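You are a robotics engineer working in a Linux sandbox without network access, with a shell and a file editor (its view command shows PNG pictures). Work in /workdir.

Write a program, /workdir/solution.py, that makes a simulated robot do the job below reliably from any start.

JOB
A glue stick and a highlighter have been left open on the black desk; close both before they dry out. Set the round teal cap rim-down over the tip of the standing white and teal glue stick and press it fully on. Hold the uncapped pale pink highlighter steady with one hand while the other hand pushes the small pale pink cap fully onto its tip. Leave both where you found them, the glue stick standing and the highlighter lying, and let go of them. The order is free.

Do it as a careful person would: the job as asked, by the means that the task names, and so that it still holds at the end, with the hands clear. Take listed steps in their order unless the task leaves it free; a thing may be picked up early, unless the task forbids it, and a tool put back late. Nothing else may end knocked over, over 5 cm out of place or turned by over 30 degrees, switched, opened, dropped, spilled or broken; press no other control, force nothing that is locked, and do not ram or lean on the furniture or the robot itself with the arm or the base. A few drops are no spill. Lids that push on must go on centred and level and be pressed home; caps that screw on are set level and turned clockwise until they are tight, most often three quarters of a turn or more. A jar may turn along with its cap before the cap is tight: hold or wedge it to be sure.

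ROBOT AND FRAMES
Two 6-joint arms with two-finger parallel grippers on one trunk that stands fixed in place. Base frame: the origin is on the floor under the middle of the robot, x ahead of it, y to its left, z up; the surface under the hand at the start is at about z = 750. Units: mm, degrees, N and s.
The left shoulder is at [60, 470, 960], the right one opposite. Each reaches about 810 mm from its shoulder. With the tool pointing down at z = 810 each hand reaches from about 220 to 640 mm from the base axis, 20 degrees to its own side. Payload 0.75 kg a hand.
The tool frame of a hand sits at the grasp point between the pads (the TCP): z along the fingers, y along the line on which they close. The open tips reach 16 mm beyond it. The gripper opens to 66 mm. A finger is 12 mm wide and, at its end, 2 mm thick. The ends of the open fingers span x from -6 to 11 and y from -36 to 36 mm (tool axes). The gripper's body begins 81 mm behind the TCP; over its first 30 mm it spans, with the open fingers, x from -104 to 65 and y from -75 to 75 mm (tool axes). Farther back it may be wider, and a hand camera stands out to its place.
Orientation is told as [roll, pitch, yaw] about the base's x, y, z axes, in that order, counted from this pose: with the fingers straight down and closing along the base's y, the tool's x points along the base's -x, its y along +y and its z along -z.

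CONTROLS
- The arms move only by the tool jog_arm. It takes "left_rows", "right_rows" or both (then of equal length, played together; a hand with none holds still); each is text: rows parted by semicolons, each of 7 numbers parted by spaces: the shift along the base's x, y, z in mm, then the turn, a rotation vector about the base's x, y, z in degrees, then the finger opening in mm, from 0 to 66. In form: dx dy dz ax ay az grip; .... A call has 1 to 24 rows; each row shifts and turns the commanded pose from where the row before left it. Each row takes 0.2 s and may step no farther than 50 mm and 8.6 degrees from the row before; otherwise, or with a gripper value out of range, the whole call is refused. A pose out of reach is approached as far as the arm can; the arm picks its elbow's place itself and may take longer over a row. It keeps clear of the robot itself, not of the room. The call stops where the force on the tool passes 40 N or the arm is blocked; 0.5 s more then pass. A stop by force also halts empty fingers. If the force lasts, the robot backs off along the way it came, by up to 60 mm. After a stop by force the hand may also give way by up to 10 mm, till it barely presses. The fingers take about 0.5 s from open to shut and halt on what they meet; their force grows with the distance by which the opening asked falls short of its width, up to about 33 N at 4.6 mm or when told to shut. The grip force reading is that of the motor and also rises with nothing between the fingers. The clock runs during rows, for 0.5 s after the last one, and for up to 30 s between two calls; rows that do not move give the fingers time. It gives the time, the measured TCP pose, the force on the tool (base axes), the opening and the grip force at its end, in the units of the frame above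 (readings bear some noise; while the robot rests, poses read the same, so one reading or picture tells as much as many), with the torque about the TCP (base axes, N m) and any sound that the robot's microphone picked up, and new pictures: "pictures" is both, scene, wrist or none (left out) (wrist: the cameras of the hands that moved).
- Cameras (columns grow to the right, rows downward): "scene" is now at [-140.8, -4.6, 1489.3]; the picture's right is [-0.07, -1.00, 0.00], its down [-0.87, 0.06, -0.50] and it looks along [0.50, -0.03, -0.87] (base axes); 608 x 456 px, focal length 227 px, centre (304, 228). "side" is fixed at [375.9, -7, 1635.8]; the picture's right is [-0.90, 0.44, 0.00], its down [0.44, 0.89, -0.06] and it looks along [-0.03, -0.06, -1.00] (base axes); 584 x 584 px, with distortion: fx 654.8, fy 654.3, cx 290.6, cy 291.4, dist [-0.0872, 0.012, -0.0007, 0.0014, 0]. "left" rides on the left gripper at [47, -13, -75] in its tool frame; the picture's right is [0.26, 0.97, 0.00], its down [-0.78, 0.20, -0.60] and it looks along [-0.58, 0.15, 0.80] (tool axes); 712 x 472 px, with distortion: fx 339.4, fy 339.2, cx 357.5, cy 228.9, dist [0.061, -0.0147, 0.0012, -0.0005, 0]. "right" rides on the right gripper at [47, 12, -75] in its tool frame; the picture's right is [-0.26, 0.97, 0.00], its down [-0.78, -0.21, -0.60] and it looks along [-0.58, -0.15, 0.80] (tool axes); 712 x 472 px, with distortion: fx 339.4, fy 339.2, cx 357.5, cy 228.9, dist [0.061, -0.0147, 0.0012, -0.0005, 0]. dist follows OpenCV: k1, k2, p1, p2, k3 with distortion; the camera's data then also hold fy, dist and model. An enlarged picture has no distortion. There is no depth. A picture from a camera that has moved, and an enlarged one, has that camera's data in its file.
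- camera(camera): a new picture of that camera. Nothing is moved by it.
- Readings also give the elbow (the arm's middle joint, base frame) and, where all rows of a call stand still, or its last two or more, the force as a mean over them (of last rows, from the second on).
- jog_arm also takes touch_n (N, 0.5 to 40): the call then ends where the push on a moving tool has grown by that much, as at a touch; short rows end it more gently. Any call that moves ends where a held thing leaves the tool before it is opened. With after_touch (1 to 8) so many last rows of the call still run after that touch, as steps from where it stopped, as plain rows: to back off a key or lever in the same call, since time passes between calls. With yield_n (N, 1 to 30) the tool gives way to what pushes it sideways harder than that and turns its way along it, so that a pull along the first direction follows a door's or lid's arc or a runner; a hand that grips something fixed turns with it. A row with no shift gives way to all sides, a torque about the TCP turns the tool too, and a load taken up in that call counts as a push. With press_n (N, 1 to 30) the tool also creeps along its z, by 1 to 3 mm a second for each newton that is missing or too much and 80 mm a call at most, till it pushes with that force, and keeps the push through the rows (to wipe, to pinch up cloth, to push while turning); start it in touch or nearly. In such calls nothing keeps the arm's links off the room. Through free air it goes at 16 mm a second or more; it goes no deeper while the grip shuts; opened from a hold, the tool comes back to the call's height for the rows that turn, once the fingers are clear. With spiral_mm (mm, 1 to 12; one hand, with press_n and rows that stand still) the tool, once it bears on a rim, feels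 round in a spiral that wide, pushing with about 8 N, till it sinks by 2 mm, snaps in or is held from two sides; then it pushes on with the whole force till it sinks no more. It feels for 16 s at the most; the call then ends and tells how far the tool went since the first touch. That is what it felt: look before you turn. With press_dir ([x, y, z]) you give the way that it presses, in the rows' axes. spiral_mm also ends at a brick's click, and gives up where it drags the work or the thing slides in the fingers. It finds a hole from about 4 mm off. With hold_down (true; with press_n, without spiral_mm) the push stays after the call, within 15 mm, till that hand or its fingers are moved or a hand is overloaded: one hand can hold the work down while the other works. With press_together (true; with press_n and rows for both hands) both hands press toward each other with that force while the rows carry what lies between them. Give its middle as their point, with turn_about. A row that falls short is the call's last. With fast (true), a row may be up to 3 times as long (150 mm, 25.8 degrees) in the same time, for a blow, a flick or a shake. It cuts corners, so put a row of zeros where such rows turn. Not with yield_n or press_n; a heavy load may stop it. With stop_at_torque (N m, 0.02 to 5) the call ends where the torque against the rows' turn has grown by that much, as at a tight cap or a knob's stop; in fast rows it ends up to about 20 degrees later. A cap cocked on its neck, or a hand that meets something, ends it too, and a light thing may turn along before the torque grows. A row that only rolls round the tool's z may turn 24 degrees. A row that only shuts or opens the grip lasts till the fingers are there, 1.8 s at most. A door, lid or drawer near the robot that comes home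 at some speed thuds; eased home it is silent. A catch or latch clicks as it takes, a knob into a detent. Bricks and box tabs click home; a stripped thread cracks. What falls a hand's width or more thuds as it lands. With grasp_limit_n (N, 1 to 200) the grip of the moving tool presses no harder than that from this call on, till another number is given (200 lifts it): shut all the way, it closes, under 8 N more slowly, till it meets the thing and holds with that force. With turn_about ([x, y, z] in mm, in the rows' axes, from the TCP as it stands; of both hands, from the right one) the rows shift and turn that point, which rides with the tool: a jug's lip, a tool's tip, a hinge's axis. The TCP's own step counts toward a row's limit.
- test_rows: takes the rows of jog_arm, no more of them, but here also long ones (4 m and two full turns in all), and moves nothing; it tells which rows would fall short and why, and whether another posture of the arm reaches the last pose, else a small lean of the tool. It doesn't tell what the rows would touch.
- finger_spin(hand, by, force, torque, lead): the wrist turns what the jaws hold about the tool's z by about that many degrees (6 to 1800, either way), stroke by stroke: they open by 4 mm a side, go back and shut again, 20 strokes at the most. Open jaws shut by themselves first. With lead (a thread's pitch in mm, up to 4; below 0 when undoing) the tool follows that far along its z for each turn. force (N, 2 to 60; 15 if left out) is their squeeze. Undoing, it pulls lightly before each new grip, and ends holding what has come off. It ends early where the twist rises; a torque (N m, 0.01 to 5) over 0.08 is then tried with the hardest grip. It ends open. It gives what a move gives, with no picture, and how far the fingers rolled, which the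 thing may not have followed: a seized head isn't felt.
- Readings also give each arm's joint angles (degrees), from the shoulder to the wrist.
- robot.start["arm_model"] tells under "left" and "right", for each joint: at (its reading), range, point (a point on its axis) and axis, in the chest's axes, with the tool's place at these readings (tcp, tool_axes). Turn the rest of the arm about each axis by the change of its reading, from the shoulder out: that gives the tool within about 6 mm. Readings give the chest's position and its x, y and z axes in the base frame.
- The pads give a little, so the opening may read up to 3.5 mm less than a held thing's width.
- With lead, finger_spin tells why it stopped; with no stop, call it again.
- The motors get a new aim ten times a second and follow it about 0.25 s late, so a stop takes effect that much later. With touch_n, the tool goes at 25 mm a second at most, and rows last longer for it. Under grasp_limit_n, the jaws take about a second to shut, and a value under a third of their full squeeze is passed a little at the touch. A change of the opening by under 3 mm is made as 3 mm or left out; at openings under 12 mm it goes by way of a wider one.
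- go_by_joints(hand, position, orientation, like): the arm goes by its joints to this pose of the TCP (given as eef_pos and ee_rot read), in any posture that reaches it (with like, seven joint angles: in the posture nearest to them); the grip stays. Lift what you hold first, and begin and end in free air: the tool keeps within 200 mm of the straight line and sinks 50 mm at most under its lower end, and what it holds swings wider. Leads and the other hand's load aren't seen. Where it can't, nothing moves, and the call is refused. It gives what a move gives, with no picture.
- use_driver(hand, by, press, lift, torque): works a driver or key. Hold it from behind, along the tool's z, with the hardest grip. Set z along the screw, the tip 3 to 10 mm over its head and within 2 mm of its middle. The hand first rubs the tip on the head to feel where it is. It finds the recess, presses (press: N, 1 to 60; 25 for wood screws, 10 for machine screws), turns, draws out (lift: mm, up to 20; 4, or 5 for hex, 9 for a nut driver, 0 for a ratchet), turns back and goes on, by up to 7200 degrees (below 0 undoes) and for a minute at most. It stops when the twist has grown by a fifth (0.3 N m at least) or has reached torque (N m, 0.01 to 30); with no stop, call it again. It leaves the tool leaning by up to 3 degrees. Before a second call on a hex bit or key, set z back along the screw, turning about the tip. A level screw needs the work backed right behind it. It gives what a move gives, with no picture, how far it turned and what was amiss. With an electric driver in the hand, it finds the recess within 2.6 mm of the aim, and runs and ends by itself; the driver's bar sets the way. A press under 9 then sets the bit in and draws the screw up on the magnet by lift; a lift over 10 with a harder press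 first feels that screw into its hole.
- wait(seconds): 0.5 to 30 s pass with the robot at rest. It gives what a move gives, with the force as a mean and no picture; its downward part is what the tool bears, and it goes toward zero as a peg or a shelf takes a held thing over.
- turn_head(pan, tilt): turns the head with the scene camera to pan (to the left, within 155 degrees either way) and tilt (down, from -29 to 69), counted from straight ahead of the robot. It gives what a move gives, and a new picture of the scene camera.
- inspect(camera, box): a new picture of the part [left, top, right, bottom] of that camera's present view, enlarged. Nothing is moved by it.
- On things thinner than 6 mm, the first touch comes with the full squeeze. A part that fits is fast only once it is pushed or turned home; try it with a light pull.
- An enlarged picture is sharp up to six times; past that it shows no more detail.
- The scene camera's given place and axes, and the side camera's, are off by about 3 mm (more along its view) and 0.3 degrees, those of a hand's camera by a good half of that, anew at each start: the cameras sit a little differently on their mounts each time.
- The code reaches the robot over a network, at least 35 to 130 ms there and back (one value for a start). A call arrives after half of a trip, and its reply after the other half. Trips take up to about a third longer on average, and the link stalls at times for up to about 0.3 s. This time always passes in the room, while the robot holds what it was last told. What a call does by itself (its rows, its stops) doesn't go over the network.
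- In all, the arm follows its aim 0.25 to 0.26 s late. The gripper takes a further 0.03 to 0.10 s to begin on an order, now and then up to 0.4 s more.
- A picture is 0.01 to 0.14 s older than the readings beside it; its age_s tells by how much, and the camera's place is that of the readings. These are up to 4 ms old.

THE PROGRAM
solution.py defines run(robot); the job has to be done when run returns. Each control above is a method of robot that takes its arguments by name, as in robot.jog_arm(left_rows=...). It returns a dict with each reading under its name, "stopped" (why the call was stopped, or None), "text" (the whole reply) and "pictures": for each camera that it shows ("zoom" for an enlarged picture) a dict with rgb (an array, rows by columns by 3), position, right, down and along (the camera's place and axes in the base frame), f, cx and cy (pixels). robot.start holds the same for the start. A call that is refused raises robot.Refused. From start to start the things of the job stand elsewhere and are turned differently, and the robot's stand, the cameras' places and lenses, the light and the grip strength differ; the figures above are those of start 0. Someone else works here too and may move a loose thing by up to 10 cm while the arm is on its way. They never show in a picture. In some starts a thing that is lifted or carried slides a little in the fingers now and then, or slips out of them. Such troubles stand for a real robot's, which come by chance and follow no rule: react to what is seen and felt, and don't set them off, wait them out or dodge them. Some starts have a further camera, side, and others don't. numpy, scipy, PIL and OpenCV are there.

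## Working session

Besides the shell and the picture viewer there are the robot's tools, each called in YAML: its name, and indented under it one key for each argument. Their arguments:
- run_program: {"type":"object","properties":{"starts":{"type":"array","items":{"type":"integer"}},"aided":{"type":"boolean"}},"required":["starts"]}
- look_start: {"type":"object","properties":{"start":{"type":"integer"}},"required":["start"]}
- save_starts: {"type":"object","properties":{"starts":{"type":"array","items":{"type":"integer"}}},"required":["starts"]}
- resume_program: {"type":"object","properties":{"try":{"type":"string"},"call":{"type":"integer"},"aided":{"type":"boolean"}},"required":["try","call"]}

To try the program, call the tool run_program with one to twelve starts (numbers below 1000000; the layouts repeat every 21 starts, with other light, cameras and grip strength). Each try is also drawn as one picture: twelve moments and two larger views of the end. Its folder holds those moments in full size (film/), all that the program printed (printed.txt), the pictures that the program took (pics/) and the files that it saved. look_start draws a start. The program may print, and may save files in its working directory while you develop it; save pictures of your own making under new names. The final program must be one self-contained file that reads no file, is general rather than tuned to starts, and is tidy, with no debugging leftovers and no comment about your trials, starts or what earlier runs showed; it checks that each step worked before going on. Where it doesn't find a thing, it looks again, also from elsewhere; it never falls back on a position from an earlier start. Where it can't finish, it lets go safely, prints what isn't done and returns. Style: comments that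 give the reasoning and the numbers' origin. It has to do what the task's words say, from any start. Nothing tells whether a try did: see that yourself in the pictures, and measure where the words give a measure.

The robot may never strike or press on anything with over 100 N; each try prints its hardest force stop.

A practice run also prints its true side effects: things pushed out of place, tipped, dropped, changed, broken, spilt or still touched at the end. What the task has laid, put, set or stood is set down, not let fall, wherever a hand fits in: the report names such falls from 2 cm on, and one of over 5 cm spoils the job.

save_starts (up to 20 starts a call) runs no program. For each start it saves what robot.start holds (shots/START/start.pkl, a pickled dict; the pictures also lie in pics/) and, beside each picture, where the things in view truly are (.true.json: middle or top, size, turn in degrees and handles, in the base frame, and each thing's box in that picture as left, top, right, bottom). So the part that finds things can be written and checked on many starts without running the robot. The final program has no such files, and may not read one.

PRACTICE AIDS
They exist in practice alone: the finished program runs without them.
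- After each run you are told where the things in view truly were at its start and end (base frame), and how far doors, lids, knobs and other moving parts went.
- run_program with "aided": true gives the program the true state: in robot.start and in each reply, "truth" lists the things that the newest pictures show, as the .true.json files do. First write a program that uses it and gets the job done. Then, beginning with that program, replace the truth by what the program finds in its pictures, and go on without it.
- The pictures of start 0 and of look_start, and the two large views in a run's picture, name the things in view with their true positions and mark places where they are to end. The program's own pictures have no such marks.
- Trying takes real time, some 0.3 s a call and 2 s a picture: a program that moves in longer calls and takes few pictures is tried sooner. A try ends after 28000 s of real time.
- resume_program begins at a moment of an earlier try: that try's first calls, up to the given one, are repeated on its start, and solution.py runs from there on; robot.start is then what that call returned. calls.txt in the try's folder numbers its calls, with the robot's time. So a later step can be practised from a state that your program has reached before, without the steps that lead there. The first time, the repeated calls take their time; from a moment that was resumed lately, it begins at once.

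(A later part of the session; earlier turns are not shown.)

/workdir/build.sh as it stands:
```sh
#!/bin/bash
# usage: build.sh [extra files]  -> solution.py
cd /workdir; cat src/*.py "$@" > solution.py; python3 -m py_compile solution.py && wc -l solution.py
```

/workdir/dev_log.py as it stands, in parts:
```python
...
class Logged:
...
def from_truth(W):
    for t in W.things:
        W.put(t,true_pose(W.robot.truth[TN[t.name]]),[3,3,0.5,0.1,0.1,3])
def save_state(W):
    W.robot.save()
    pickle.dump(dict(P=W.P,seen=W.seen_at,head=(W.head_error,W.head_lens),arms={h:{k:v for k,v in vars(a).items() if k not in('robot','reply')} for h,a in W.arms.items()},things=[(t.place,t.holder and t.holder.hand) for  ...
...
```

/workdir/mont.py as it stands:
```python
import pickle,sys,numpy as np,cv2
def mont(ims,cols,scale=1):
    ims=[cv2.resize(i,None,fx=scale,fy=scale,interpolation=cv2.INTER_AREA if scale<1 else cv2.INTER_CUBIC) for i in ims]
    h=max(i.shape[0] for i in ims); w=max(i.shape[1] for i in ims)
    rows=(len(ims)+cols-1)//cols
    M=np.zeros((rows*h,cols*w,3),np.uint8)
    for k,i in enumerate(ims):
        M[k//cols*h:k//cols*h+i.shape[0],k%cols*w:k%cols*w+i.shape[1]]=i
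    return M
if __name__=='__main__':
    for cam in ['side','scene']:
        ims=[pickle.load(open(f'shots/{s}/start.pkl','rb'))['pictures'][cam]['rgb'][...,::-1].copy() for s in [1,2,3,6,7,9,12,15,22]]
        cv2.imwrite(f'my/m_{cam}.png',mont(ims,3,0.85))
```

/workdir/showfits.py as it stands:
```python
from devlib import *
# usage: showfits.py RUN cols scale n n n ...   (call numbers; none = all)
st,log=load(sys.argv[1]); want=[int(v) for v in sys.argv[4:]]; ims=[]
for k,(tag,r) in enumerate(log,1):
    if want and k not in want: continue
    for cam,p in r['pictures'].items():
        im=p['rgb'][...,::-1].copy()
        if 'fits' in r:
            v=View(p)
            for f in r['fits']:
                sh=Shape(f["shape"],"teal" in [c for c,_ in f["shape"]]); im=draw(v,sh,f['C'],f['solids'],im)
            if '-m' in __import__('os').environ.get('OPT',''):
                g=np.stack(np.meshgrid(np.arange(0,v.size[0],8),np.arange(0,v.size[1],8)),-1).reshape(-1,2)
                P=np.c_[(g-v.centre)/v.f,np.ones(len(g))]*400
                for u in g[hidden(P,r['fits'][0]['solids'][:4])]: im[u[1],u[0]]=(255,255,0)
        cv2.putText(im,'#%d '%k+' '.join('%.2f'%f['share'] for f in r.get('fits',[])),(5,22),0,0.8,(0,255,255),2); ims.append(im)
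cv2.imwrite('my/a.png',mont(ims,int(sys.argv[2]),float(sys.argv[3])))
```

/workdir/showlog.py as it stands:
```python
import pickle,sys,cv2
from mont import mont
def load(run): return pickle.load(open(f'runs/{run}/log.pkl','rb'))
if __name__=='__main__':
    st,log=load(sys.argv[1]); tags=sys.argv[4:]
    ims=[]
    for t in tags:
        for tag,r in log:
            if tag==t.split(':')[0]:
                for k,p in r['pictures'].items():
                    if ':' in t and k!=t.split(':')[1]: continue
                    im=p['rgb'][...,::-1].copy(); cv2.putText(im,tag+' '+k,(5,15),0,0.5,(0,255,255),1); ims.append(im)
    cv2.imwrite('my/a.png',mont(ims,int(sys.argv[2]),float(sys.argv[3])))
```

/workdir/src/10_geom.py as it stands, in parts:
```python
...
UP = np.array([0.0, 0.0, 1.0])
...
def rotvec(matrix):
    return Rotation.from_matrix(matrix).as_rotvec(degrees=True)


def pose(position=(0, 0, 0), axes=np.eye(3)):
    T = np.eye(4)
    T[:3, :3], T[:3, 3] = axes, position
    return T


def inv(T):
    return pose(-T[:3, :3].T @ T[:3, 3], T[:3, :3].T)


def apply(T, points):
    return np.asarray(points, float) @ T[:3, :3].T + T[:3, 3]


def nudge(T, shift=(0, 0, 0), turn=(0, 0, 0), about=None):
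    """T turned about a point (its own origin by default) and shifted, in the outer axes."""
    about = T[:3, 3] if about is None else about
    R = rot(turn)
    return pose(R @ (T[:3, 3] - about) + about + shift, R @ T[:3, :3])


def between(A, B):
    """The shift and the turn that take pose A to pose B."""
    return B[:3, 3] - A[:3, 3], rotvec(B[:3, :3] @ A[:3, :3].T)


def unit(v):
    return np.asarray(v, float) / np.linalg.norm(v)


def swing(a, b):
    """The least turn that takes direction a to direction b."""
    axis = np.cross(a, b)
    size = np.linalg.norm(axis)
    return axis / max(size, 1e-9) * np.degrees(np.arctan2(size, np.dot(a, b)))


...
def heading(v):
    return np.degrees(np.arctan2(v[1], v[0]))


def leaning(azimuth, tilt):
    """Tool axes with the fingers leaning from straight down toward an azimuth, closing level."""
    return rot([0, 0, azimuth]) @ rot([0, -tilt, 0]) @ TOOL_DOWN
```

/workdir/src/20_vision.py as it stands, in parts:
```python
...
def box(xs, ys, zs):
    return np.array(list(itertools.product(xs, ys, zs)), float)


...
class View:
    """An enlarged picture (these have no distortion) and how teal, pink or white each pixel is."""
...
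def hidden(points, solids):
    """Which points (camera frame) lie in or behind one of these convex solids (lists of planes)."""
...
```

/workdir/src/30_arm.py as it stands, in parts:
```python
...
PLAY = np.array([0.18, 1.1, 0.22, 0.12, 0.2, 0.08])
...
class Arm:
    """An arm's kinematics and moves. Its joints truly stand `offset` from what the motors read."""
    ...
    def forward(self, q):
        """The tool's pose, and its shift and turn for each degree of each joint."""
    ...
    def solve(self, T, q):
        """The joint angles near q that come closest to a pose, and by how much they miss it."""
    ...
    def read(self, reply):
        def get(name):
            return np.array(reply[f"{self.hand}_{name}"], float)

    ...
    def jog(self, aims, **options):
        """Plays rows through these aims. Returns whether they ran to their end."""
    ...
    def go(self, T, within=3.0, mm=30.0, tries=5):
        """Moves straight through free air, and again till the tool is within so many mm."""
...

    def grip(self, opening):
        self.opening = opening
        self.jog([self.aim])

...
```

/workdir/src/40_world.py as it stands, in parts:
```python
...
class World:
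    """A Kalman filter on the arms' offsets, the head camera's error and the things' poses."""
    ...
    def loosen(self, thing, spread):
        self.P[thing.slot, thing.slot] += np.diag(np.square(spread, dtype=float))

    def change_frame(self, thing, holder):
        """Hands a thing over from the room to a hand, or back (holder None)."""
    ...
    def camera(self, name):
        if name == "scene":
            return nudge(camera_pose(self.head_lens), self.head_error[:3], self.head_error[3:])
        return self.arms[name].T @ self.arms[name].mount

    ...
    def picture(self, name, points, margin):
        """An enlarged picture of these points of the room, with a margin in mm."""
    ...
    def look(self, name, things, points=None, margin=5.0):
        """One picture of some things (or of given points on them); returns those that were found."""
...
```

View /workdir/my/a.png

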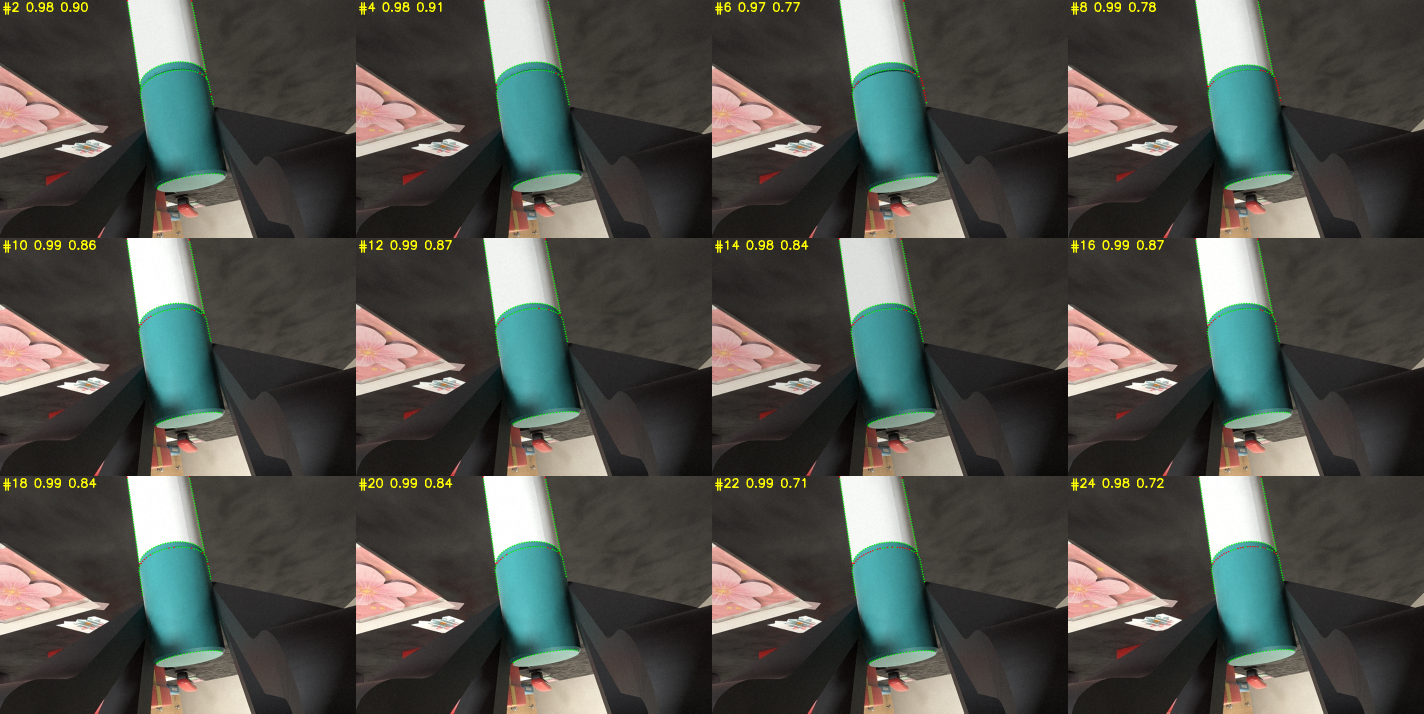

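```bash
cd /workdir && python3 - <<'EOF'
from devlib import *
import re
for run in ('012_start0','013_start0'):
    st,log=load(run)
    keys=set()
    for k,(t,r) in enumerate(log,1):
        keys|=set(r)
        for l in r['text'].split('\n'):
            if not re.match(r'(left|right|clock|chest|head)',l) and r['call'][0]!='inspect': print(run,k,l[:200])
    print(keys)
print(log[6][1]['text'][:1500]); print(log[6][1].get('truth'))
print(log[-1][1]['truth'][:3])
EOF
```

```text
{'right_mean force', 'chest axes', '1.68 times; it has an f, cx and cy of its own', 'right_eef_pos', 'stopped', 'right_elbow', 'left_eef_pos', 'truth', '1.71 times; it has an f, cx and cy of its own', 'left_joint angles', 'left_finger_gap', "right joints allow a turn about the tool's z of", '1.72 times; it has an f, cx and cy of its own', '1.69 times; it has an f, cx and cy of its own', 'left_elbow', 'right_joint angles', 'head pan, tilt', 'chest position', 'pictures', 'left_gripper_force', 'right_ee_rot', 'clock', 'fits', 'right_ft_torque', '1.70 times; it has an f, cx and cy of its own', 'right_finger_gap', 'left_mean force', 'call', '1.74 times; it has an f, cx and cy of its own', '1.73 times; it has an f, cx and cy of its own', 'right_gripper_force', 'right_contact_force', 'left_ee_rot', 'left_contact_force', 'text', 'left_ft_torque'}
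013_start0 7 heard: snap
{'right_mean force', 'chest axes', 'right_eef_pos', 'stopped', 'right_elbow', 'left_eef_pos', 'truth', 'left_joint angles', 'left_finger_gap', "right joints allow a turn about the tool's z of", 'left_elbow', 'right_joint angles', 'heard', 'head pan, tilt', 'chest position', 'pictures', 'left_gripper_force', 'right_ee_rot', 'clock', '1.57 times; it has an f, cx and cy of its own', 'fits', '1.54 times; it has an f, cx and cy of its own', 'right_ft_torque', 'right_finger_gap', 'left_mean force', 'call', 'right_gripper_force', 'right_contact_force', 'left_ee_rot', 'left_contact_force', '1.55 times; it has an f, cx and cy of its own', '1.56 times; it has an f, cx and cy of its own', 'text', 'left_ft_torque'}
clock: 62.7
left_eef_pos: [298.4, 300.7, 1009.7]
left_ee_rot: [-0.9, -0.8, 0.2]
left_contact_force: [2.1, -0.8, 0.3]
left_ft_torque: [0.03, 0.02, 0.05]
left_finger_gap: 66.0
left_gripper_force: 0.1
left_joint angles: [35.2, -12.4, 0.0, 113.2, 0.3, 78.1, 35.2]
left_elbow: [55.1, 474.0, 1266.0]
right_eef_pos: [495.3, -72.3, 839.6]
right_ee_rot: [-0.7, -42.7, 43.4]
right_contact_force: [4.3, 5.5, 13.8]
right_ft_torque: [0.38, -0.41, 0.04]
right_finger_gap: 23.7
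right_gripper_force: 32.7
right_joint angles: [42.5, 34.6, 0.0, 93.9, -0.8, 8.9, 0.1]
right_elbow: [222.0, -322.0, 1173.0]
right joints allow a turn about the tool's z of: [180.0, -180.0]
chest position: [-0.2, 0.2, 960.2]
chest axes: [[1.0, 0.0, 0.0002], [0.0, 1.0, -0.0001], [-0.0002, 0.0001, 1.0]]
head pan, tilt: [-3.9, 60.2]
heard: snap
[{'name': 'glue stick', 'centre': [496.0, -72.0, 791.0], 'size': [24.0, 24.0, 82.0], 'yaw': 92.0, 'tilt': 1, 'foot_top_z': [750.0, 832.0]}, {'name': 'highlighter', 'centre': [364.0, -116.0, 756.0], 'size': [12.0, 12.0, 151.0], 'yaw': -45.0, 'tilt': 90, 'foot_top_z': [750.0, 762.0]}, {'name': 'glue stick cap', 'centre': [496.0, -72.0, 830.0], 'size': [25.0, 25.0, 35.0], 'yaw': -137.0, 'tilt': 1, 'foot_top_z': [812.0, 847.0]}, {'name': 'blossom note pack', 'centre': [662.0, -140.0, 751.0], 'size': [91.0, 118.0, 3.0], 'yaw': -135.0, 'tilt': 0, 'foot_top_z': [750.0, 753.0]}, {'name': 'reading sticker', 'centre': [610.0, -194.0, 750.0], 'size': [55.0, 55.0, 0.0], 'yaw': -135.0, 'tilt': 0, 'foot_top_z': [750.0, 750.0]}, {'name': 'bead bracelet', 'centre': [556.0, -236.0, 755.0], 'size': [66.0, 80.0, 10.0], 'yaw': -135.0, 'tilt': 0, 'foot_top_z': [750.0, 760.0]}, {'name': 'library card sticker', 'centre': [648.0, -239.0, 750.0], 'size': [60.0, 44.0, 0.0], 'yaw': -135.0, 'tilt': 0, 'foot_top_z': [750.0, 751.0]}, {'name': 'torn sticker', 'centre': [719.0, -51.0, 750.0], 'size': [52.0, 44.0, 0.0], 'yaw': -123.0, 'tilt': 0, 'foot_top_z': [750.0, 750.0]}, {'name': 'bouquet sticker', 'centre': [608.0, -277.0, 750.0], 'size': [54.0, 53.0, 0.0], 'yaw': -135.0, 'tilt': 0, 'foot_top_z': [750.0, 750.0]}, {'name': 'coffee sticker', 'centre': [705.0, -181.0, 751.0], 'size': [59.0, 49.0, 0.0], 'yaw': -135.0, 'tilt': 0, 'foot_top_z': [750.0, 751.0]}, {'name':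 'flower ruler', 'centre': [548.0, -302.0, 751.0], 'size': [30.0, 170.0, 2.0], 'yaw': -134.0, 'tilt': 0, 'foot_top_z': [750.0, 751.0]}, {'name': 'review notepad', 'centre': [478.0, -340.0, 752.0], 'size': [105.0, 149.0, 5.0], 'yaw': -134.0, 'tilt': 0, 'foot_top_z': [750.0, 755.0]}, {'name': 'potion sticker', 'centre': [702.0, -256.0, 750.0], 'size': [58.0, 59.0, 0.0], 'yaw': -135.0, 'tilt': 0, 'foot_top_z': [750.0, 750.0]}, {'name': 'love sticker', 'centre': [739.0, -219.0, 750.0], 'size': [55.0, 55.0, 0.0], 'yaw': -135.0, 'tilt': 0, 'foot_top_z': [750.0, 750.0]}, {'name': 'dark rose sticker', 'centre': [576.0, -384.0, 750.0], 'size': [31.0, 46.0, 0.0], 'yaw': -135.0, 'tilt': 0, 'foot_top_z': [750.0, 750.0]}, {'name': 'box lid', 'centre': [834.0, 7.0, 847.0], 'size': [139.0, 139.0, 52.0], 'yaw': -135.0, 'tilt': 0, 'foot_top_z': [821.0, 873.0]}]
[{'name': 'glue stick', 'centre': [496.0, -70.0, 792.0], 'size': [24.0, 24.0, 82.0], 'yaw': 91.0, 'tilt': 0, 'foot_top_z': [751.0, 834.0]}, {'name': 'highlighter', 'centre': [364.0, -116.0, 756.0], 'size': [12.0, 12.0, 151.0], 'yaw': -45.0, 'tilt': 90, 'foot_top_z': [750.0, 762.0]}, {'name': 'glue stick cap', 'centre': [496.0, -70.0, 831.0], 'size': [25.0, 25.0, 35.0], 'yaw': -137.0, 'tilt': 0, 'foot_top_z': [814.0, 849.0]}]
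```

```bash
cd /workdir && python3 - <<'EOF'
s=open('src/30_arm.py').read()
s=s.replace('''    def grip(self, opening):''','''    def sweep(self, q):
        """Goes to these true joint angles, all joints together."""
        start = self.q + self.offset
        n = int(abs(q - start).max() / 4) + 1
        self.jog([nudge(self.forward(start + (q - start) * k / n - self.offset)[0], *self.sag) for k in range(1, n + 1)])
        self.play = np.sign(q - start) * PLAY

    def grip(self, opening):''')
open('src/30_arm.py','w').write(s)
EOF
cat > exp.py <<'EOF'
def run(robot):
    R=Logged(robot); W=World(R); L,A=W.arms['left'],W.arms['right']; from_truth(W)
    def say(a,tag,goal=None):
        print(tag,'#%d'%len(R.log),a.T[:3,3],'err',np.r_[between(goal,a.T)] if goal is not None else '','off',a.offset,'F',a.force,'gap',a.gap,'q',a.q,a.reply['stopped'] or '')
    try:
        A.go(pose([300,-330,1000],leaning(45,0)),10)
        cap,pen=W.pink_cap,W.pen
        def grasp(back=0,up=0):
            Rg=leaning(heading(cap.T[:3,1]),40); return pose(cap.T[:3,3]+[0,0,24+up]-Rg@[3,0,6+back],Rg)
        for b,u in ((90,20),(50,10),(28,4)):
            g=grasp(b,u); L.go(g,1.5); say(L,'hover',g); W.look('left',[cap,pen],apply(cap.T,cap.shape.bounds))
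        L.grip(32)
        g=grasp(); L.go(g,1,6); say(L,'at',g); W.look('left',[cap])
        L.grip(0); say(L,'shut'); W.look('left',[cap]) if 0 else 0; W.change_frame(cap,L); W.loosen(cap,[.5,2,.5,2,1,2]); W.look('left',[cap]); print(cap.place)
        g=nudge(L.T,[0,0,110]); L.go(g,10,15); say(L,'lift',g); W.loosen(cap,[.3,.3,.3,1,1,1]); W.look('left',[cap]); print(cap.place)
        L.go(pose([330,120,980],leaning(-52,40)),10)
        def grasp(up=0):
            Rg=leaning(heading(pen.T[:3,2]),0); p=apply(pen.T,[0,0,-20]); p[2]=pen.T[2,3]+up
            return pose(p-Rg@[3,0,12],Rg)
        for u in (90,45,20):
            g=grasp(u); A.go(g,1.5); say(A,'hover',g); W.look('right',[pen])
        A.grip(32)
        g=grasp(); A.go(g,1,6); say(A,'at',g); W.look('right',[pen])
        A.grip(0); say(A,'shut'); W.change_frame(pen,A); W.loosen(pen,[.5,2,1,2,1,2]); W.look('right',[pen]); print(pen.place)
        g=nudge(A.T,[0,0,150]); A.go(g,10,15); say(A,'lift',g); W.loosen(pen,[.3,.3,.3,1,1,1]); W.look('right',[pen]); print(pen.place)
        S=np.array([400,-60,0]); az=heading(S-A.points[1])
        def stand(h):
            T=pose(S,leaning(az,90)); C=T@pen.place; T=nudge(T,turn=swing(C[:3,2],UP)); C=T@pen.place
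            return nudge(T,S+[0,0,750+129+h]-C[:3,3])
        q,miss=A.solve(stand(50),np.array([az,20,130,0,-70,0.])); print(q,miss)
        A.sweep(q); say(A,'swept',stand(50)); W.look('right',[pen])
        for h in (20,10,5,0,-4,-8):
            g=stand(h); A.go(g,2,10,tries=3 if h>15 else 1); say(A,'stand %d'%h,g); print(R.truth['highlighter']['centre'],R.truth['highlighter']['tilt'],apply(pen.T,pen.shape.middle))
            W.look('right',[pen]) if h<=0 else 0
        def over(h,back=0):
            T=pose(L.T[:3,3],leaning(az-90,40)); C=T@cap.place
            T=nudge(T,turn=swing(C[:3,2],pen.T[:3,2])); C=T@cap.place
            return nudge(T,apply(pen.T,[0,0,h])-C[:3,3]-back*unit(T[:3,2]*[1,1,0]))
        for h,b in ((55,60),(42,20),(32,0),(27,0)):
            g=over(h,b); L.go(g,0.7,30 if h>50 else 8); say(L,'over',g); W.look('left',[pen,cap],np.vstack([apply(pen.T,box((-6,6),(-6,6),(-25,22))),apply(cap.T,cap.shape.bounds)]))
            print('REL',apply(inv(pen.T),cap.T[:3,3]),rotvec((inv(pen.T)@cap.T)[:3,:3]))
        R.camera(camera='right'); R.camera(camera='left'); R.camera(camera='side')
        W.picture('scene',apply(pen.T,[[0,0,0]]),30)
    finally: save_state(W)
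EOF
./build.sh dev_log.py exp.py
```

```text
724 solution.py
```

run_program:
  starts: [0]
  aided: true

```text
start 0: the program ran to its end; ended at 75 s after 81 calls; force stops 0; side effects: highlighter was pushed out of place; highlighter is still touched; highlighter/cap is still touched; picture: runs/014_start0/film.png
truly, at the start (base frame, mm): glue stick middle [494.0, -74.0, 791.0], turned 92.0 degrees; highlighter middle [364.0, -116.0, 756.0], turned -45.0 degrees; glue stick cap middle [523.0, 42.0, 767.0], turned -135.0 degrees; highlighter cap middle [417.0, -106.0, 768.0], turned -135.0 degrees; review notepad middle [478.0, -340.0, 752.0], turned -134.0 degrees; bead bracelet middle [556.0, -236.0, 755.0], turned -135.0 degrees; chilli sticker sheet middle [402.0, -430.0, 750.0], its own corners [[381.0, -324.0, 750.0], [295.0, -413.0, 751.0], [424.0, -537.0, 750.0], [510.0, -448.0, 750.0]], 100% lying open; flower ruler middle [548.0, -302.0, 751.0], turned -134.0 degrees
truly, at the end (base frame, mm): glue stick middle [494.0, -74.0, 791.0], turned 92.0 degrees; highlighter middle [392.0, -46.0, 825.0], turned -36.0 degrees; highlighter cap middle [398.0, -33.0, 923.0], turned -127.0 degrees; glue stick cap middle [523.0, 42.0, 767.0], turned -135.0 degrees; bead bracelet middle [556.0, -236.0, 755.0], turned -135.0 degrees; reading sticker middle [610.0, -194.0, 750.0], turned -135.0 degrees; blossom note pack middle [662.0, -140.0, 751.0], turned -135.0 degrees; flower ruler middle [548.0, -302.0, 751.0], turned -134.0 degrees; review notepad middle [478.0, -340.0, 752.0], turned -134.0 degrees; bouquet sticker middle [608.0, -277.0, 750.0], turned -135.0 degrees; library card sticker middle [648.0, -239.0, 750.0],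 turned -135.0 degrees; torn sticker middle [719.0, -51.0, 750.0], turned -123.0 degrees; coffee sticker middle [705.0, -181.0, 751.0], turned -135.0 degrees; potion sticker middle [702.0, -256.0, 750.0], turned -135.0 degrees; chilli sticker sheet middle [402.0, -430.0, 750.0], its own corners [[381.0, -324.0, 750.0], [295.0, -413.0, 751.0], [424.0, -537.0, 750.0], [510.0, -448.0, 750.0]], 100% lying open; dark rose sticker middle [576.0, -384.0, 750.0], turned -135.0 degrees
94] doubt [1.5  1.57] sd [29.32 81.1  85.46 18.64 48.47 50.67]
stand -8 #56 [396.28 -67.46 865.79] err [ 4.29  1.91 11.48  1.38 -1.68 -0.41] off [-1.09 -0.12 -0.07  1.08  0.61 -0.25] F [-3.8 -7.4 18.6] gap 10.9 q [ 51.34  43.5  121.98  -0.75 -81.24   0.4 ] 
[393.0, -48.0, 825.0] 8 [405.43 -57.27 829.47]
   #57 r highlighter share 0.97 n 108 miss [ 0.2  -2.74  2.28] [ 8.33 -2.46 -2.88] doubt [1.45 1.49] sd [31.35 77.69 85.89 20.38 46.93 54.71]
over #62 [352.   -22.   966.84] err [-1.1   0.01 -0.34 -0.27 -0.12 -0.07] off [ 2.07 -0.59  1.48 -3.79 -2.52 -2.27] F [  5.4 -12.1   2.2] gap 10.8 q [ 63.02  22.59  85.8  -25.46  38.61  45.9 ] 
   #63 l highlighter share 0.76 n 109 miss [ 19.87  -3.35 -17.88] [ -1.17   8.49 -11.03] doubt [29.19  3.91] sd [1.08 2.95 6.91 5.34 4.88 1.68]
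   #63 l pink cap    share 0.78 n 60 miss [-0.31 -0.68  0.73] [ 0.23 -5.27  2.51] doubt [0.74 1.4 ] sd [0.31 1.45 2.94 9.4  3.65 1.82]
REL [-22.66  45.02  59.8 ] [-11.51  -2.1  174.38]
over #68 [373.37 -28.15 933.53] err [ 0.5  -0.09  0.42  0.29 -0.14  0.19] off [ 4.16  1.41  0.98 -5.23 -2.27 -4.01] F [-1.2  2.7 -6.4] gap 10.8 q [ 57.67  24.88  86.23 -19.92  31.11  45.7 ] 
   #69 l highlighter share 0.90 n 112 miss [ 1.36 -2.95 -5.51] [ 1.99  0.73 -1.43] doubt [5.77 2.68] sd [0.12 1.02 2.03 1.32 1.59 0.54]
   #69 l pink cap    share 0.91 n 62 miss [ 0.04 -0.11  0.65] [ 0.18  1.06 -0.74] doubt [0.72 1.38] sd [0.17 0.9  1.9  7.4  1.94 0.96]
REL [ 1.79 15.17 44.25] [ -2.33   2.35 178.21]
over #70 [386.78 -39.42 922.74] err [-0.14  0.15  0.41 -0.02 -0.24  0.04] off [ 3.88  1.5   0.68 -4.88 -2.41 -5.02] F [-9.6 14.8 -1. ] gap 10.8 q [ 56.67  28.62  81.78 -15.36  31.87  41.93] 
   #71 l highlighter share 0.92 n 108 miss [-0.61 -1.06 -0.35] [ 0.94 -0.31 -0.44] doubt [3.76 1.42] sd [0.12 0.72 1.44 1.04 1.32 0.46]
   #71 l pink cap    share 0.93 n 62 miss [-0.01 -0.12  0.71] [-0.66  0.41 -0.73] doubt [0.69 1.35] sd [0.15 0.81 1.62 7.24 1.71 0.93]
REL [ 0.97  0.44 32.76] [ -0.63   1.   178.87]
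over #76 [386.22 -40.54 915.72] err [-1.1  -0.39 -0.91  0.01  0.29 -0.23] off [ 3.78  1.52  0.8  -5.15 -2.8  -5.04] F [  9.3 -12.2  -4.6] gap 10.8 q [ 56.6   29.34  81.6  -13.69  31.76  40.87] 
   #77 l highlighter share 0.95 n 125 miss [ 0.04 -0.78 -0.67] [ 0.83  0.27 -0.27] doubt [1.95 1.02] sd [0.11 0.58 1.34 1.19 1.26 0.4 ]
   #77 l pink cap    share 0.92 n 62 miss [ 0.04 -0.17  0.54] [ 0.6   0.27 -0.41] doubt [0.66 1.32] sd [0.17 0.93 1.94 5.94 1.82 0.88]
REL [-0.66  1.16 26.04] [  0.25  -0.12 178.93]
```

```bash
cd /workdir && cut -c1-200 runs/014_start0/printed.txt | grep -v "^ \[" | head -42; python3 showfits.py 014_start0 5 0.42
```

```text
hover #4 [375.3 -64.8 869.6] err [ 0.31 -0.81  0.13 -0.27 -0.16 -0.06] off [0. 0. 0. 0. 0. 0.] F [-5.5 14.8  0.2] gap 66.0 q [ 63.17  37.77  79.79 -27.    26.11  38.6 ] 
   #5 l pink cap    share 0.99 n 141 miss [23.43 -3.13 -1.96] [ 2.33  6.34 -4.56] doubt [33.36  6.34] sd [0.45 1.78 2.64 3.53 1.7  0.37]
   #5 l highlighter share 0.00 n 0 miss [0. 0. 0.] [0. 0. 0.] doubt [5.36 3.35] sd 0
hover #6 [393.91 -81.88 826.87] err [ 0.96  0.28 -1.96  0.01 -0.08 -0.05] off [ 2.11  0.27 -0.3  -2.48 -1.51 -2.85] F [-9.  18.6  2.8] gap 66.0 q [ 60.28  46.19  72.49 -25.37  26.92  42.33] 
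   #7 l pink cap    share 0.98 n 162 miss [-1.28 -1.09  3.52] [ 0.21 -0.3  -0.27] doubt [6.2  1.56] sd [0.07 0.61 0.86 1.94 0.62 0.33]
   #7 l highlighter share 0.97 n 143 miss [-0.98  0.96  0.84] [ 1.09 -1.5  -1.18] doubt [5.   3.29] sd [0.19 0.55 0.97 4.28 1.31 0.91]
hover #11 [403.7  -91.59 806.27] err [ 0.48  0.29  0.34  0.01  0.07 -0.01] off [ 2.15 -0.39  0.67 -2.77 -1.69 -3.18] F [ 11.9 -21.1  -6. ] gap 66.0 q [ 59.59  51.47  66.68 -22.91  26.77  39.65] 
   #12 l pink cap    share 0.98 n 162 miss [-0.67 -0.45  0.21] [ 0.61 -0.07  0.14] doubt [4.51 0.89] sd [0.07 0.37 0.47 2.01 0.51 0.3 ]
   #12 l highlighter share 0.97 n 174 miss [-0.16  0.75 -1.17] [ 1.23 -1.19 -0.69] doubt [1.19 0.74] sd [0.17 0.36 0.7  3.04 1.1  0.68]
at #16 [ 416.18 -105.28  780.54] err [ 0.02 -0.33  0.18  0.14 -0.08 -0.23] off [ 2.1  -0.47  0.99 -3.29 -2.14 -2.87] F [-10.8  20.3   3. ] gap 32.0 q [ 59.11  58.14  58.43 -20.29  28.16  36.31] 
   #17 l pink cap    share 0.91 n 162 miss [-1.19  0.39  1.09] [1.76 0.12 0.31] doubt [5.5  0.91] sd [0.07 0.11 0.36 2.01 0.52 0.26]
shut #18 [ 415.73 -104.6   780.09] err  off [ 2.06 -0.64  1.48 -3.64 -2.54 -2.55] F [-7.8 16.   3. ] gap 10.9 q [ 59.22  58.17  58.35 -20.6   28.33  36.59] 
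   #19 l pink cap    share 0.99 n 61 miss [1.86 1.47 0.08] [ 1.2  -1.46  0.96] doubt [2.23 2.05] sd [0.11 0.56 1.23 4.01 1.3  0.68]
[[ 0.02 -0.76 -0.65 16.46]
lift #20 [ 416.11 -108.33  884.98] err [ 1.1  -4.59 -3.79  0.39  0.35  0.25] off [ 2.07 -0.62  1.58 -3.71 -2.67 -2.46] F [-0.3  1.6 -7.8] gap 10.9 q [ 59.35  49.63  53.45 -12.94  41.56  27.91] 
   #21 l pink cap    share 0.91 n 64 miss [ 0.01 -0.23  0.91] [-0.37 -0.33  0.05] doubt [0.84 1.53] sd [0.1  0.5  1.11 3.66 1.18 0.63]
[[ 0.02 -0.76 -0.65 16.33]
hover #27 [391.6 -90.8 858.5] err [ 0.82  0.8   0.33  0.14 -0.   -0.26] off [0. 0. 0. 0. 0. 0.] F [13.8 16.2 -2.9] gap 66.0 q [48.8  35.93 75.57  0.11 68.44  4.41] 
   #28 r highlighter share 0.98 n 230 miss [4.6  1.16 4.51] [-2.07  0.39 -1.03] doubt [30.23  5.59] sd [0.36 1.31 5.4  2.03 2.78 1.77]
hover #31 [390.06 -91.28 811.  ] err [-0.59  0.33 -2.17 -0.21  0.21  0.1 ] off [-1.   -0.23 -0.17  1.22  1.33 -0.4 ] F [-4.2 -6.9 -3.2] gap 66.0 q [49.92 40.26 78.15 -1.19 61.01  4.65] 
   #32 r highlighter share 0.98 n 244 miss [-1.78  0.72 -0.65] [0.56 1.12 1.29] doubt [4.68 1.5 ] sd [0.1  0.27 2.37 0.75 1.62 1.08]
hover #34 [390.22 -91.62 785.74] err [-0.55 -0.05 -2.43  0.01 -0.01  0.  ] off [-0.42  0.03 -0.33  0.31  1.16  0.22] F [-4.4 -4.1  3.7] gap 66.0 q [49.31 42.31 79.38 -0.3  57.47  4.03] 
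   #35 r highlighter share 0.98 n 237 miss [-0.41 -0.29  1.11] [0.23 0.81 0.75] doubt [2.5  1.08] sd [0.13 0.13 2.   0.63 1.52 1.02]
at #39 [390.36 -91.77 768.84] err [-0.44 -0.2   0.66 -0.32  0.31 -0.1 ] off [-0.24  0.02 -0.38 -0.06  1.22  0.48] F [ -9.4 -11.1   3.4] gap 32.0 q [49.09 44.43 79.09  0.1  56.12  3.79] 
   #40 r highlighter share 0.98 n 230 miss [-0.    0.05  0.67] [-0.13  0.85  0.54] doubt [2.  0.9] sd [0.14 0.2  1.76 0.55 1.5  0.99]
shut #41 [390.57 -90.85 768.81] err  off [-0.16  0.07 -0.51 -0.25  1.41  0.66] F [-4.1 -5.3  2. ] gap 10.9 q [49.14 44.42 79.14  0.08 55.78  3.45] 
   #42 r highlighter share 1.00 n 112 miss [-0.11  0.23 -0.27] [-0.62 -0.02  0.46] doubt [2.77 2.13] sd [26.21 87.12 79.68 17.98 57.77 41.51]
[[ -0.01  -0.01  -1.   -16.67]
lift #43 [391.09 -89.38 913.63] err [ 0.61  2.23 -5.14 -0.35  0.3   0.49] off [-0.15  0.08 -0.53 -0.27  1.45  0.67] F [-1. -1. -9.] gap 10.8 q [49.21 33.19 69.77  0.1  76.88  2.94] 
   #44 r highlighter share 0.97 n 128 miss [0.58 3.05 1.53] [-14.33   3.06   2.45] doubt [1.72 1.85] sd [23.59 94.31 77.61 15.73 61.15 23.46]
[[ -0.01  -0.01  -1.   -16.67]
[ 50.47  30.18 126.7    0.16 -66.49  -0.84] 6.40274819373908e-05
swept #46 [394.03 -65.19 911.6 ] err [ 2.63  4.12 -0.8  -0.87 -0.32  0.87] off [-0.15  0.08 -0.53 -0.27  1.45  0.67] F [  9.    9.6 -10.3] gap 10.8 q [ 50.19  30.35 126.17  -0.99 -66.65  -1.74] 
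   #47 r highlighter share 0.99 n 110 miss [ 0.28 -3.51  3.61] [ 6.2  -2.56 -3.05] doubt [1.72 1.85] sd [28.42 82.81 84.15 18.45 50.92 48.25]
stand 20 #49 [390.97 -67.92 882.39] err [-0.59  1.46 -0.12  0.33 -0.17  0.43] off [-0.8  -0.02 -0.35  0.57  1.04  0.14] F [-4.4 -7.1  7.6] gap 10.8 q [ 51.21  37.17 125.27  -0.92 -74.39   0.5 ] 
[391.0, -50.0, 842.0] 6 [399.45 -58.26 845.46]
stand 10 #50 [391.37 -68.02 873.65] err [-0.2   1.36  1.14  0.3  -0.39 -0.07] off [-0.8  -0.02 -0.35  0.57  1.04  0.14] F [-6.8 -8.7  9.9] gap 10.8 q [ 51.46  38.96 124.69  -0.15 -75.71   0.09] 
[391.0, -51.0, 833.0] 6 [400.06 -58.45 836.75]
stand 5 #51 [390.87 -68.92 867.82] err [-0.7   0.46  0.31  0.16 -0.24  0.03] off [-0.8  -0.02 -0.35  0.57  1.04  0.14] F [-6.7 -6.6 10.1] gap 10.8 q [ 51.36  39.9  124.59  -0.34 -76.35   0.17] 
[391.0, -52.0, 827.0] 6 [399.45 -59.43 830.88]
stand 0 #52 [392.31 -68.23 866.02] err [ 0.74  1.16  3.51  0.55 -0.56  0.12] off [-0.8  -0.02 -0.35  0.57  1.04  0.14] F [-8.2 -7.9 13.4] gap 10.8 q [ 51.18  40.68 124.03  -0.63 -77.07   0.25] 
[392.0, -51.0, 826.0] 6 [401.08 -58.47 829.19]
```

View /workdir/my/a.png

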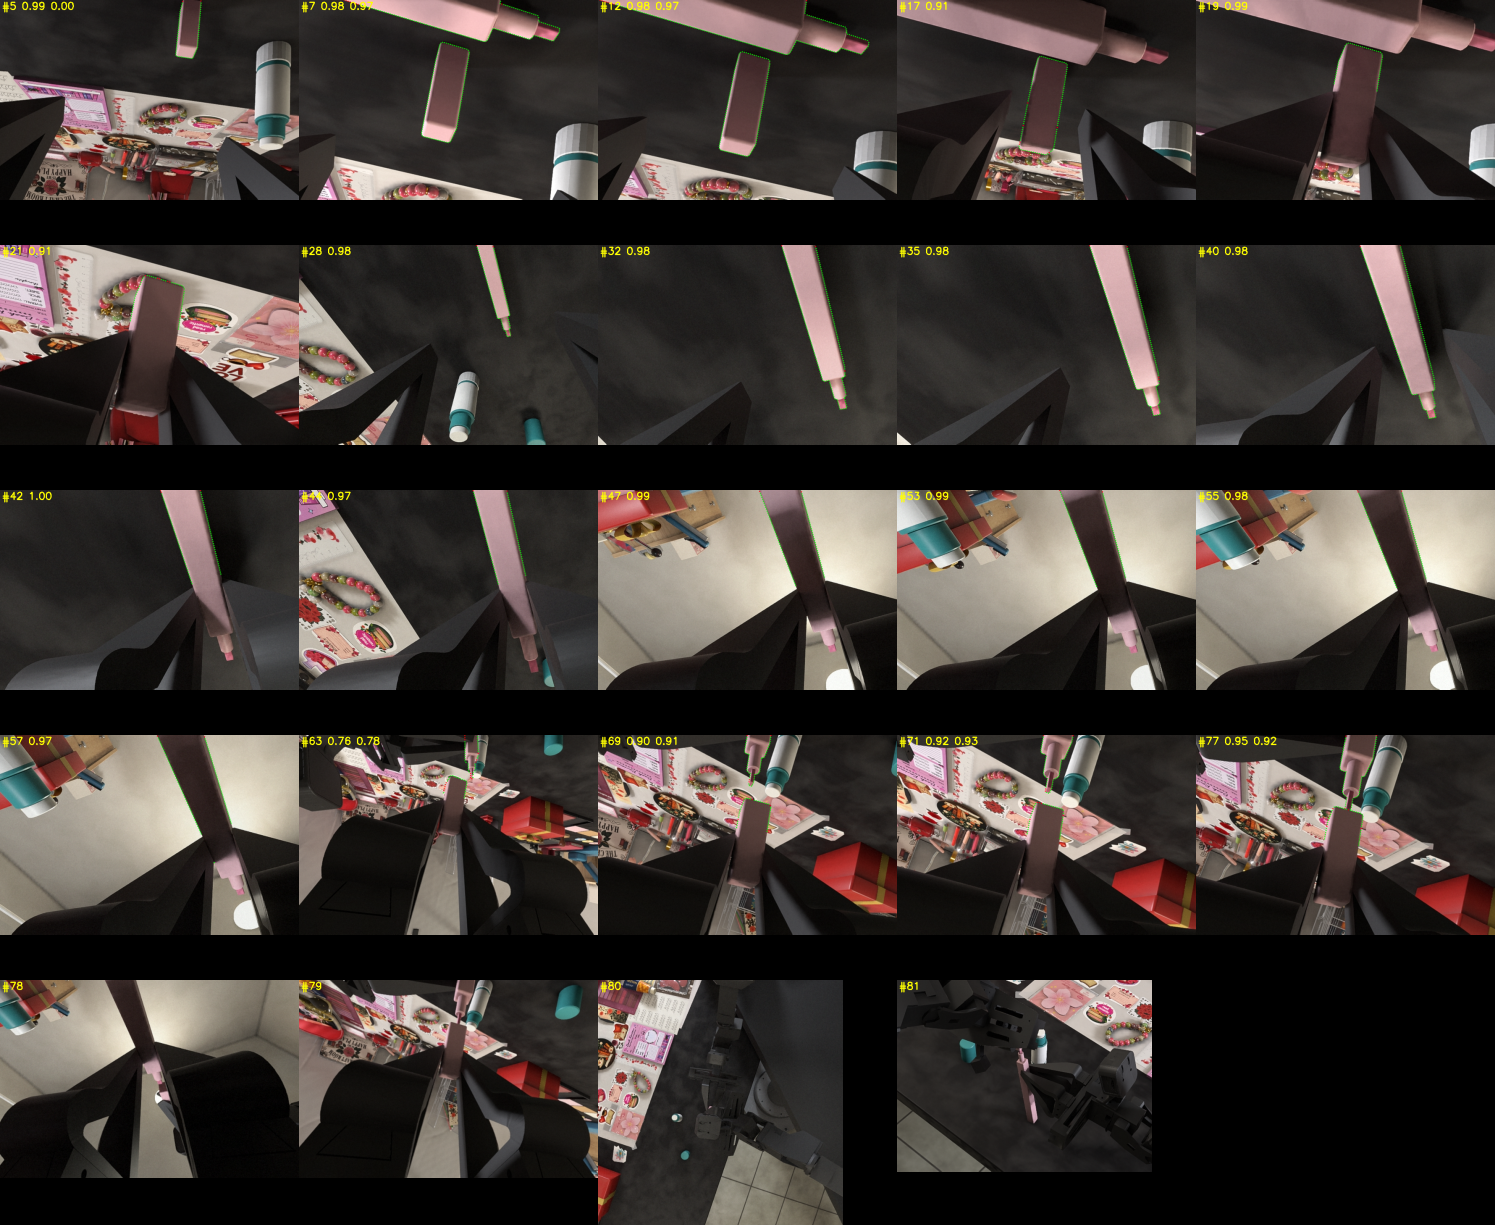

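```bash
cd /workdir && cat > t11.py <<'EOF'
from devlib import *
st,log=load('014_start0')
ims=[]
for k in (55,78,77,21):
    p=list(log[k-1][1]['pictures'].values())[0]; im=(255*(p['rgb'][...,::-1]/255.)**0.55).astype(np.uint8)
    ims.append(im)
cv2.imwrite('my/a.png',mont(ims,2,1))
EOF
python3 t11.py
```

```text
(no output)
```

View /workdir/my/a.png

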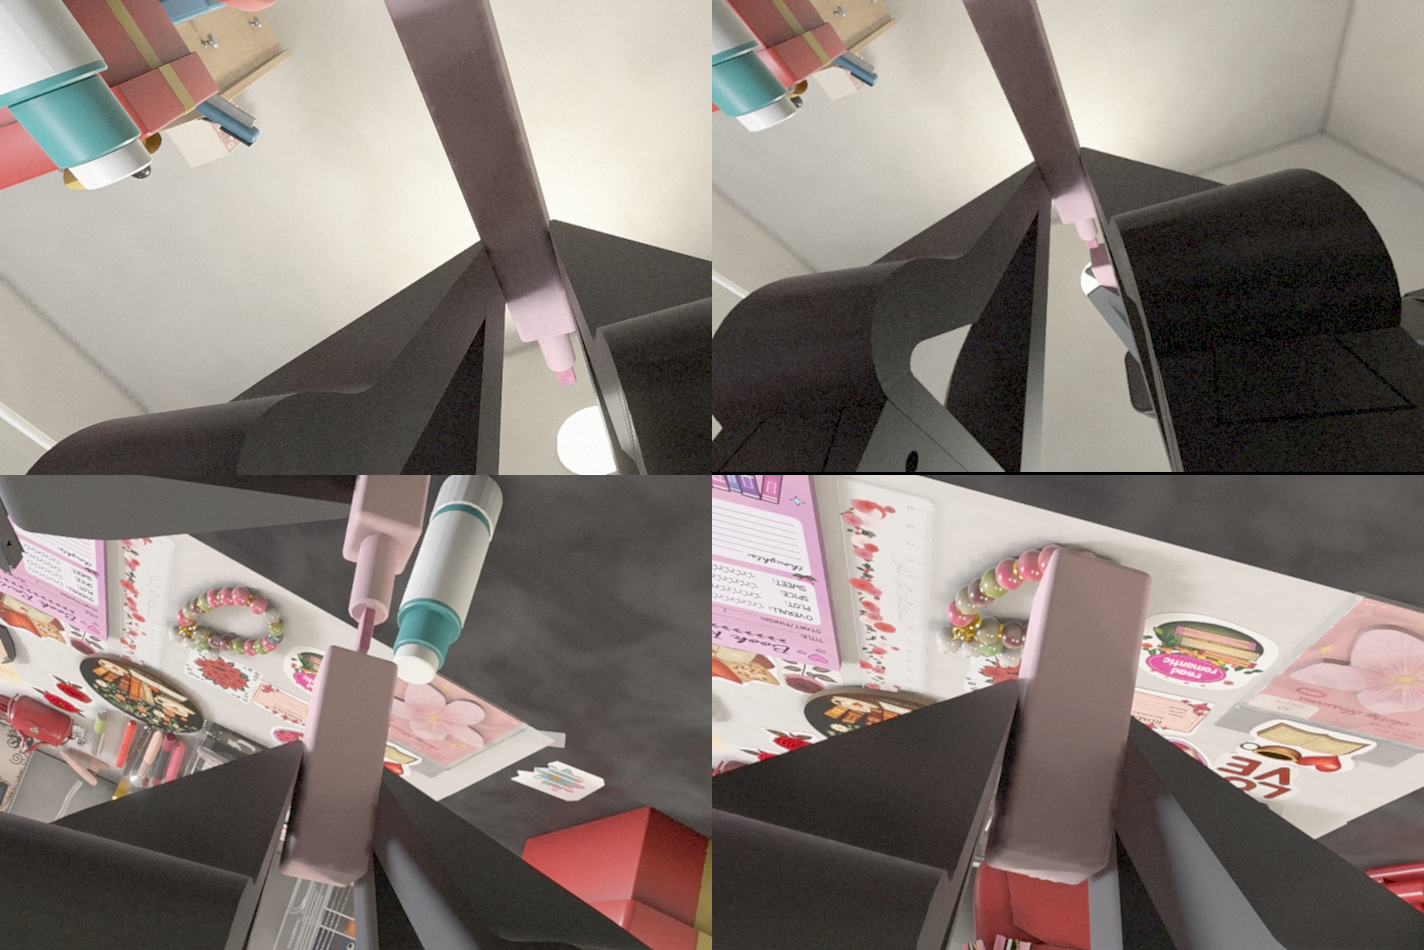

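```bash
cd /workdir && cat > t12.py <<'EOF'
from devlib import *
st,log=load('014_start0'); st2,log2=load('011_start0')
class Rb: start=st
arms={h:Arm(Rb,h) for h in ('left','right')}
ims=[]
def fingers(gap):
    y=gap/2
    one=np.vstack([box((-1,7),(y,y+2),(16,)),box((-6,12),(y+0.6,y+6),(0,)),box((-24,30),(y+6,y+30),(-60,))])
    return [one,one*[1,-1,1]]
for lg,k,h,gap in ((log,55,'right',10.8),(log,21,'left',10.8),(log,17,'left',32),(log2,31,'right',23.7),(log2,10,'right',66),(log,77,'left',10.8)):
    p=list(lg[k-1][1]['pictures'].values())[0]; im=(255*(p['rgb'][...,::-1]/255.)**0.5).astype(np.uint8).copy(); v=View(p)
    so=[ConvexHull(apply(inv(arms[h].mount),f)).equations for f in fingers(gap)]
    g=np.stack(np.meshgrid(np.arange(0,v.size[0]),np.arange(0,v.size[1])),-1).reshape(-1,2)
    m=hidden(np.c_[(g-v.centre)/v.f,np.ones(len(g))]*400,so).reshape(v.size[::-1]).astype(np.uint8)
    cv2.drawContours(im,cv2.findContours(m,cv2.RETR_LIST,cv2.CHAIN_APPROX_NONE)[0],-1,(255,255,0),1)
    ims.append(im)
cv2.imwrite('my/a.png',mont(ims,2,0.9))
EOF
python3 t12.py
```

```text
(no output)
```

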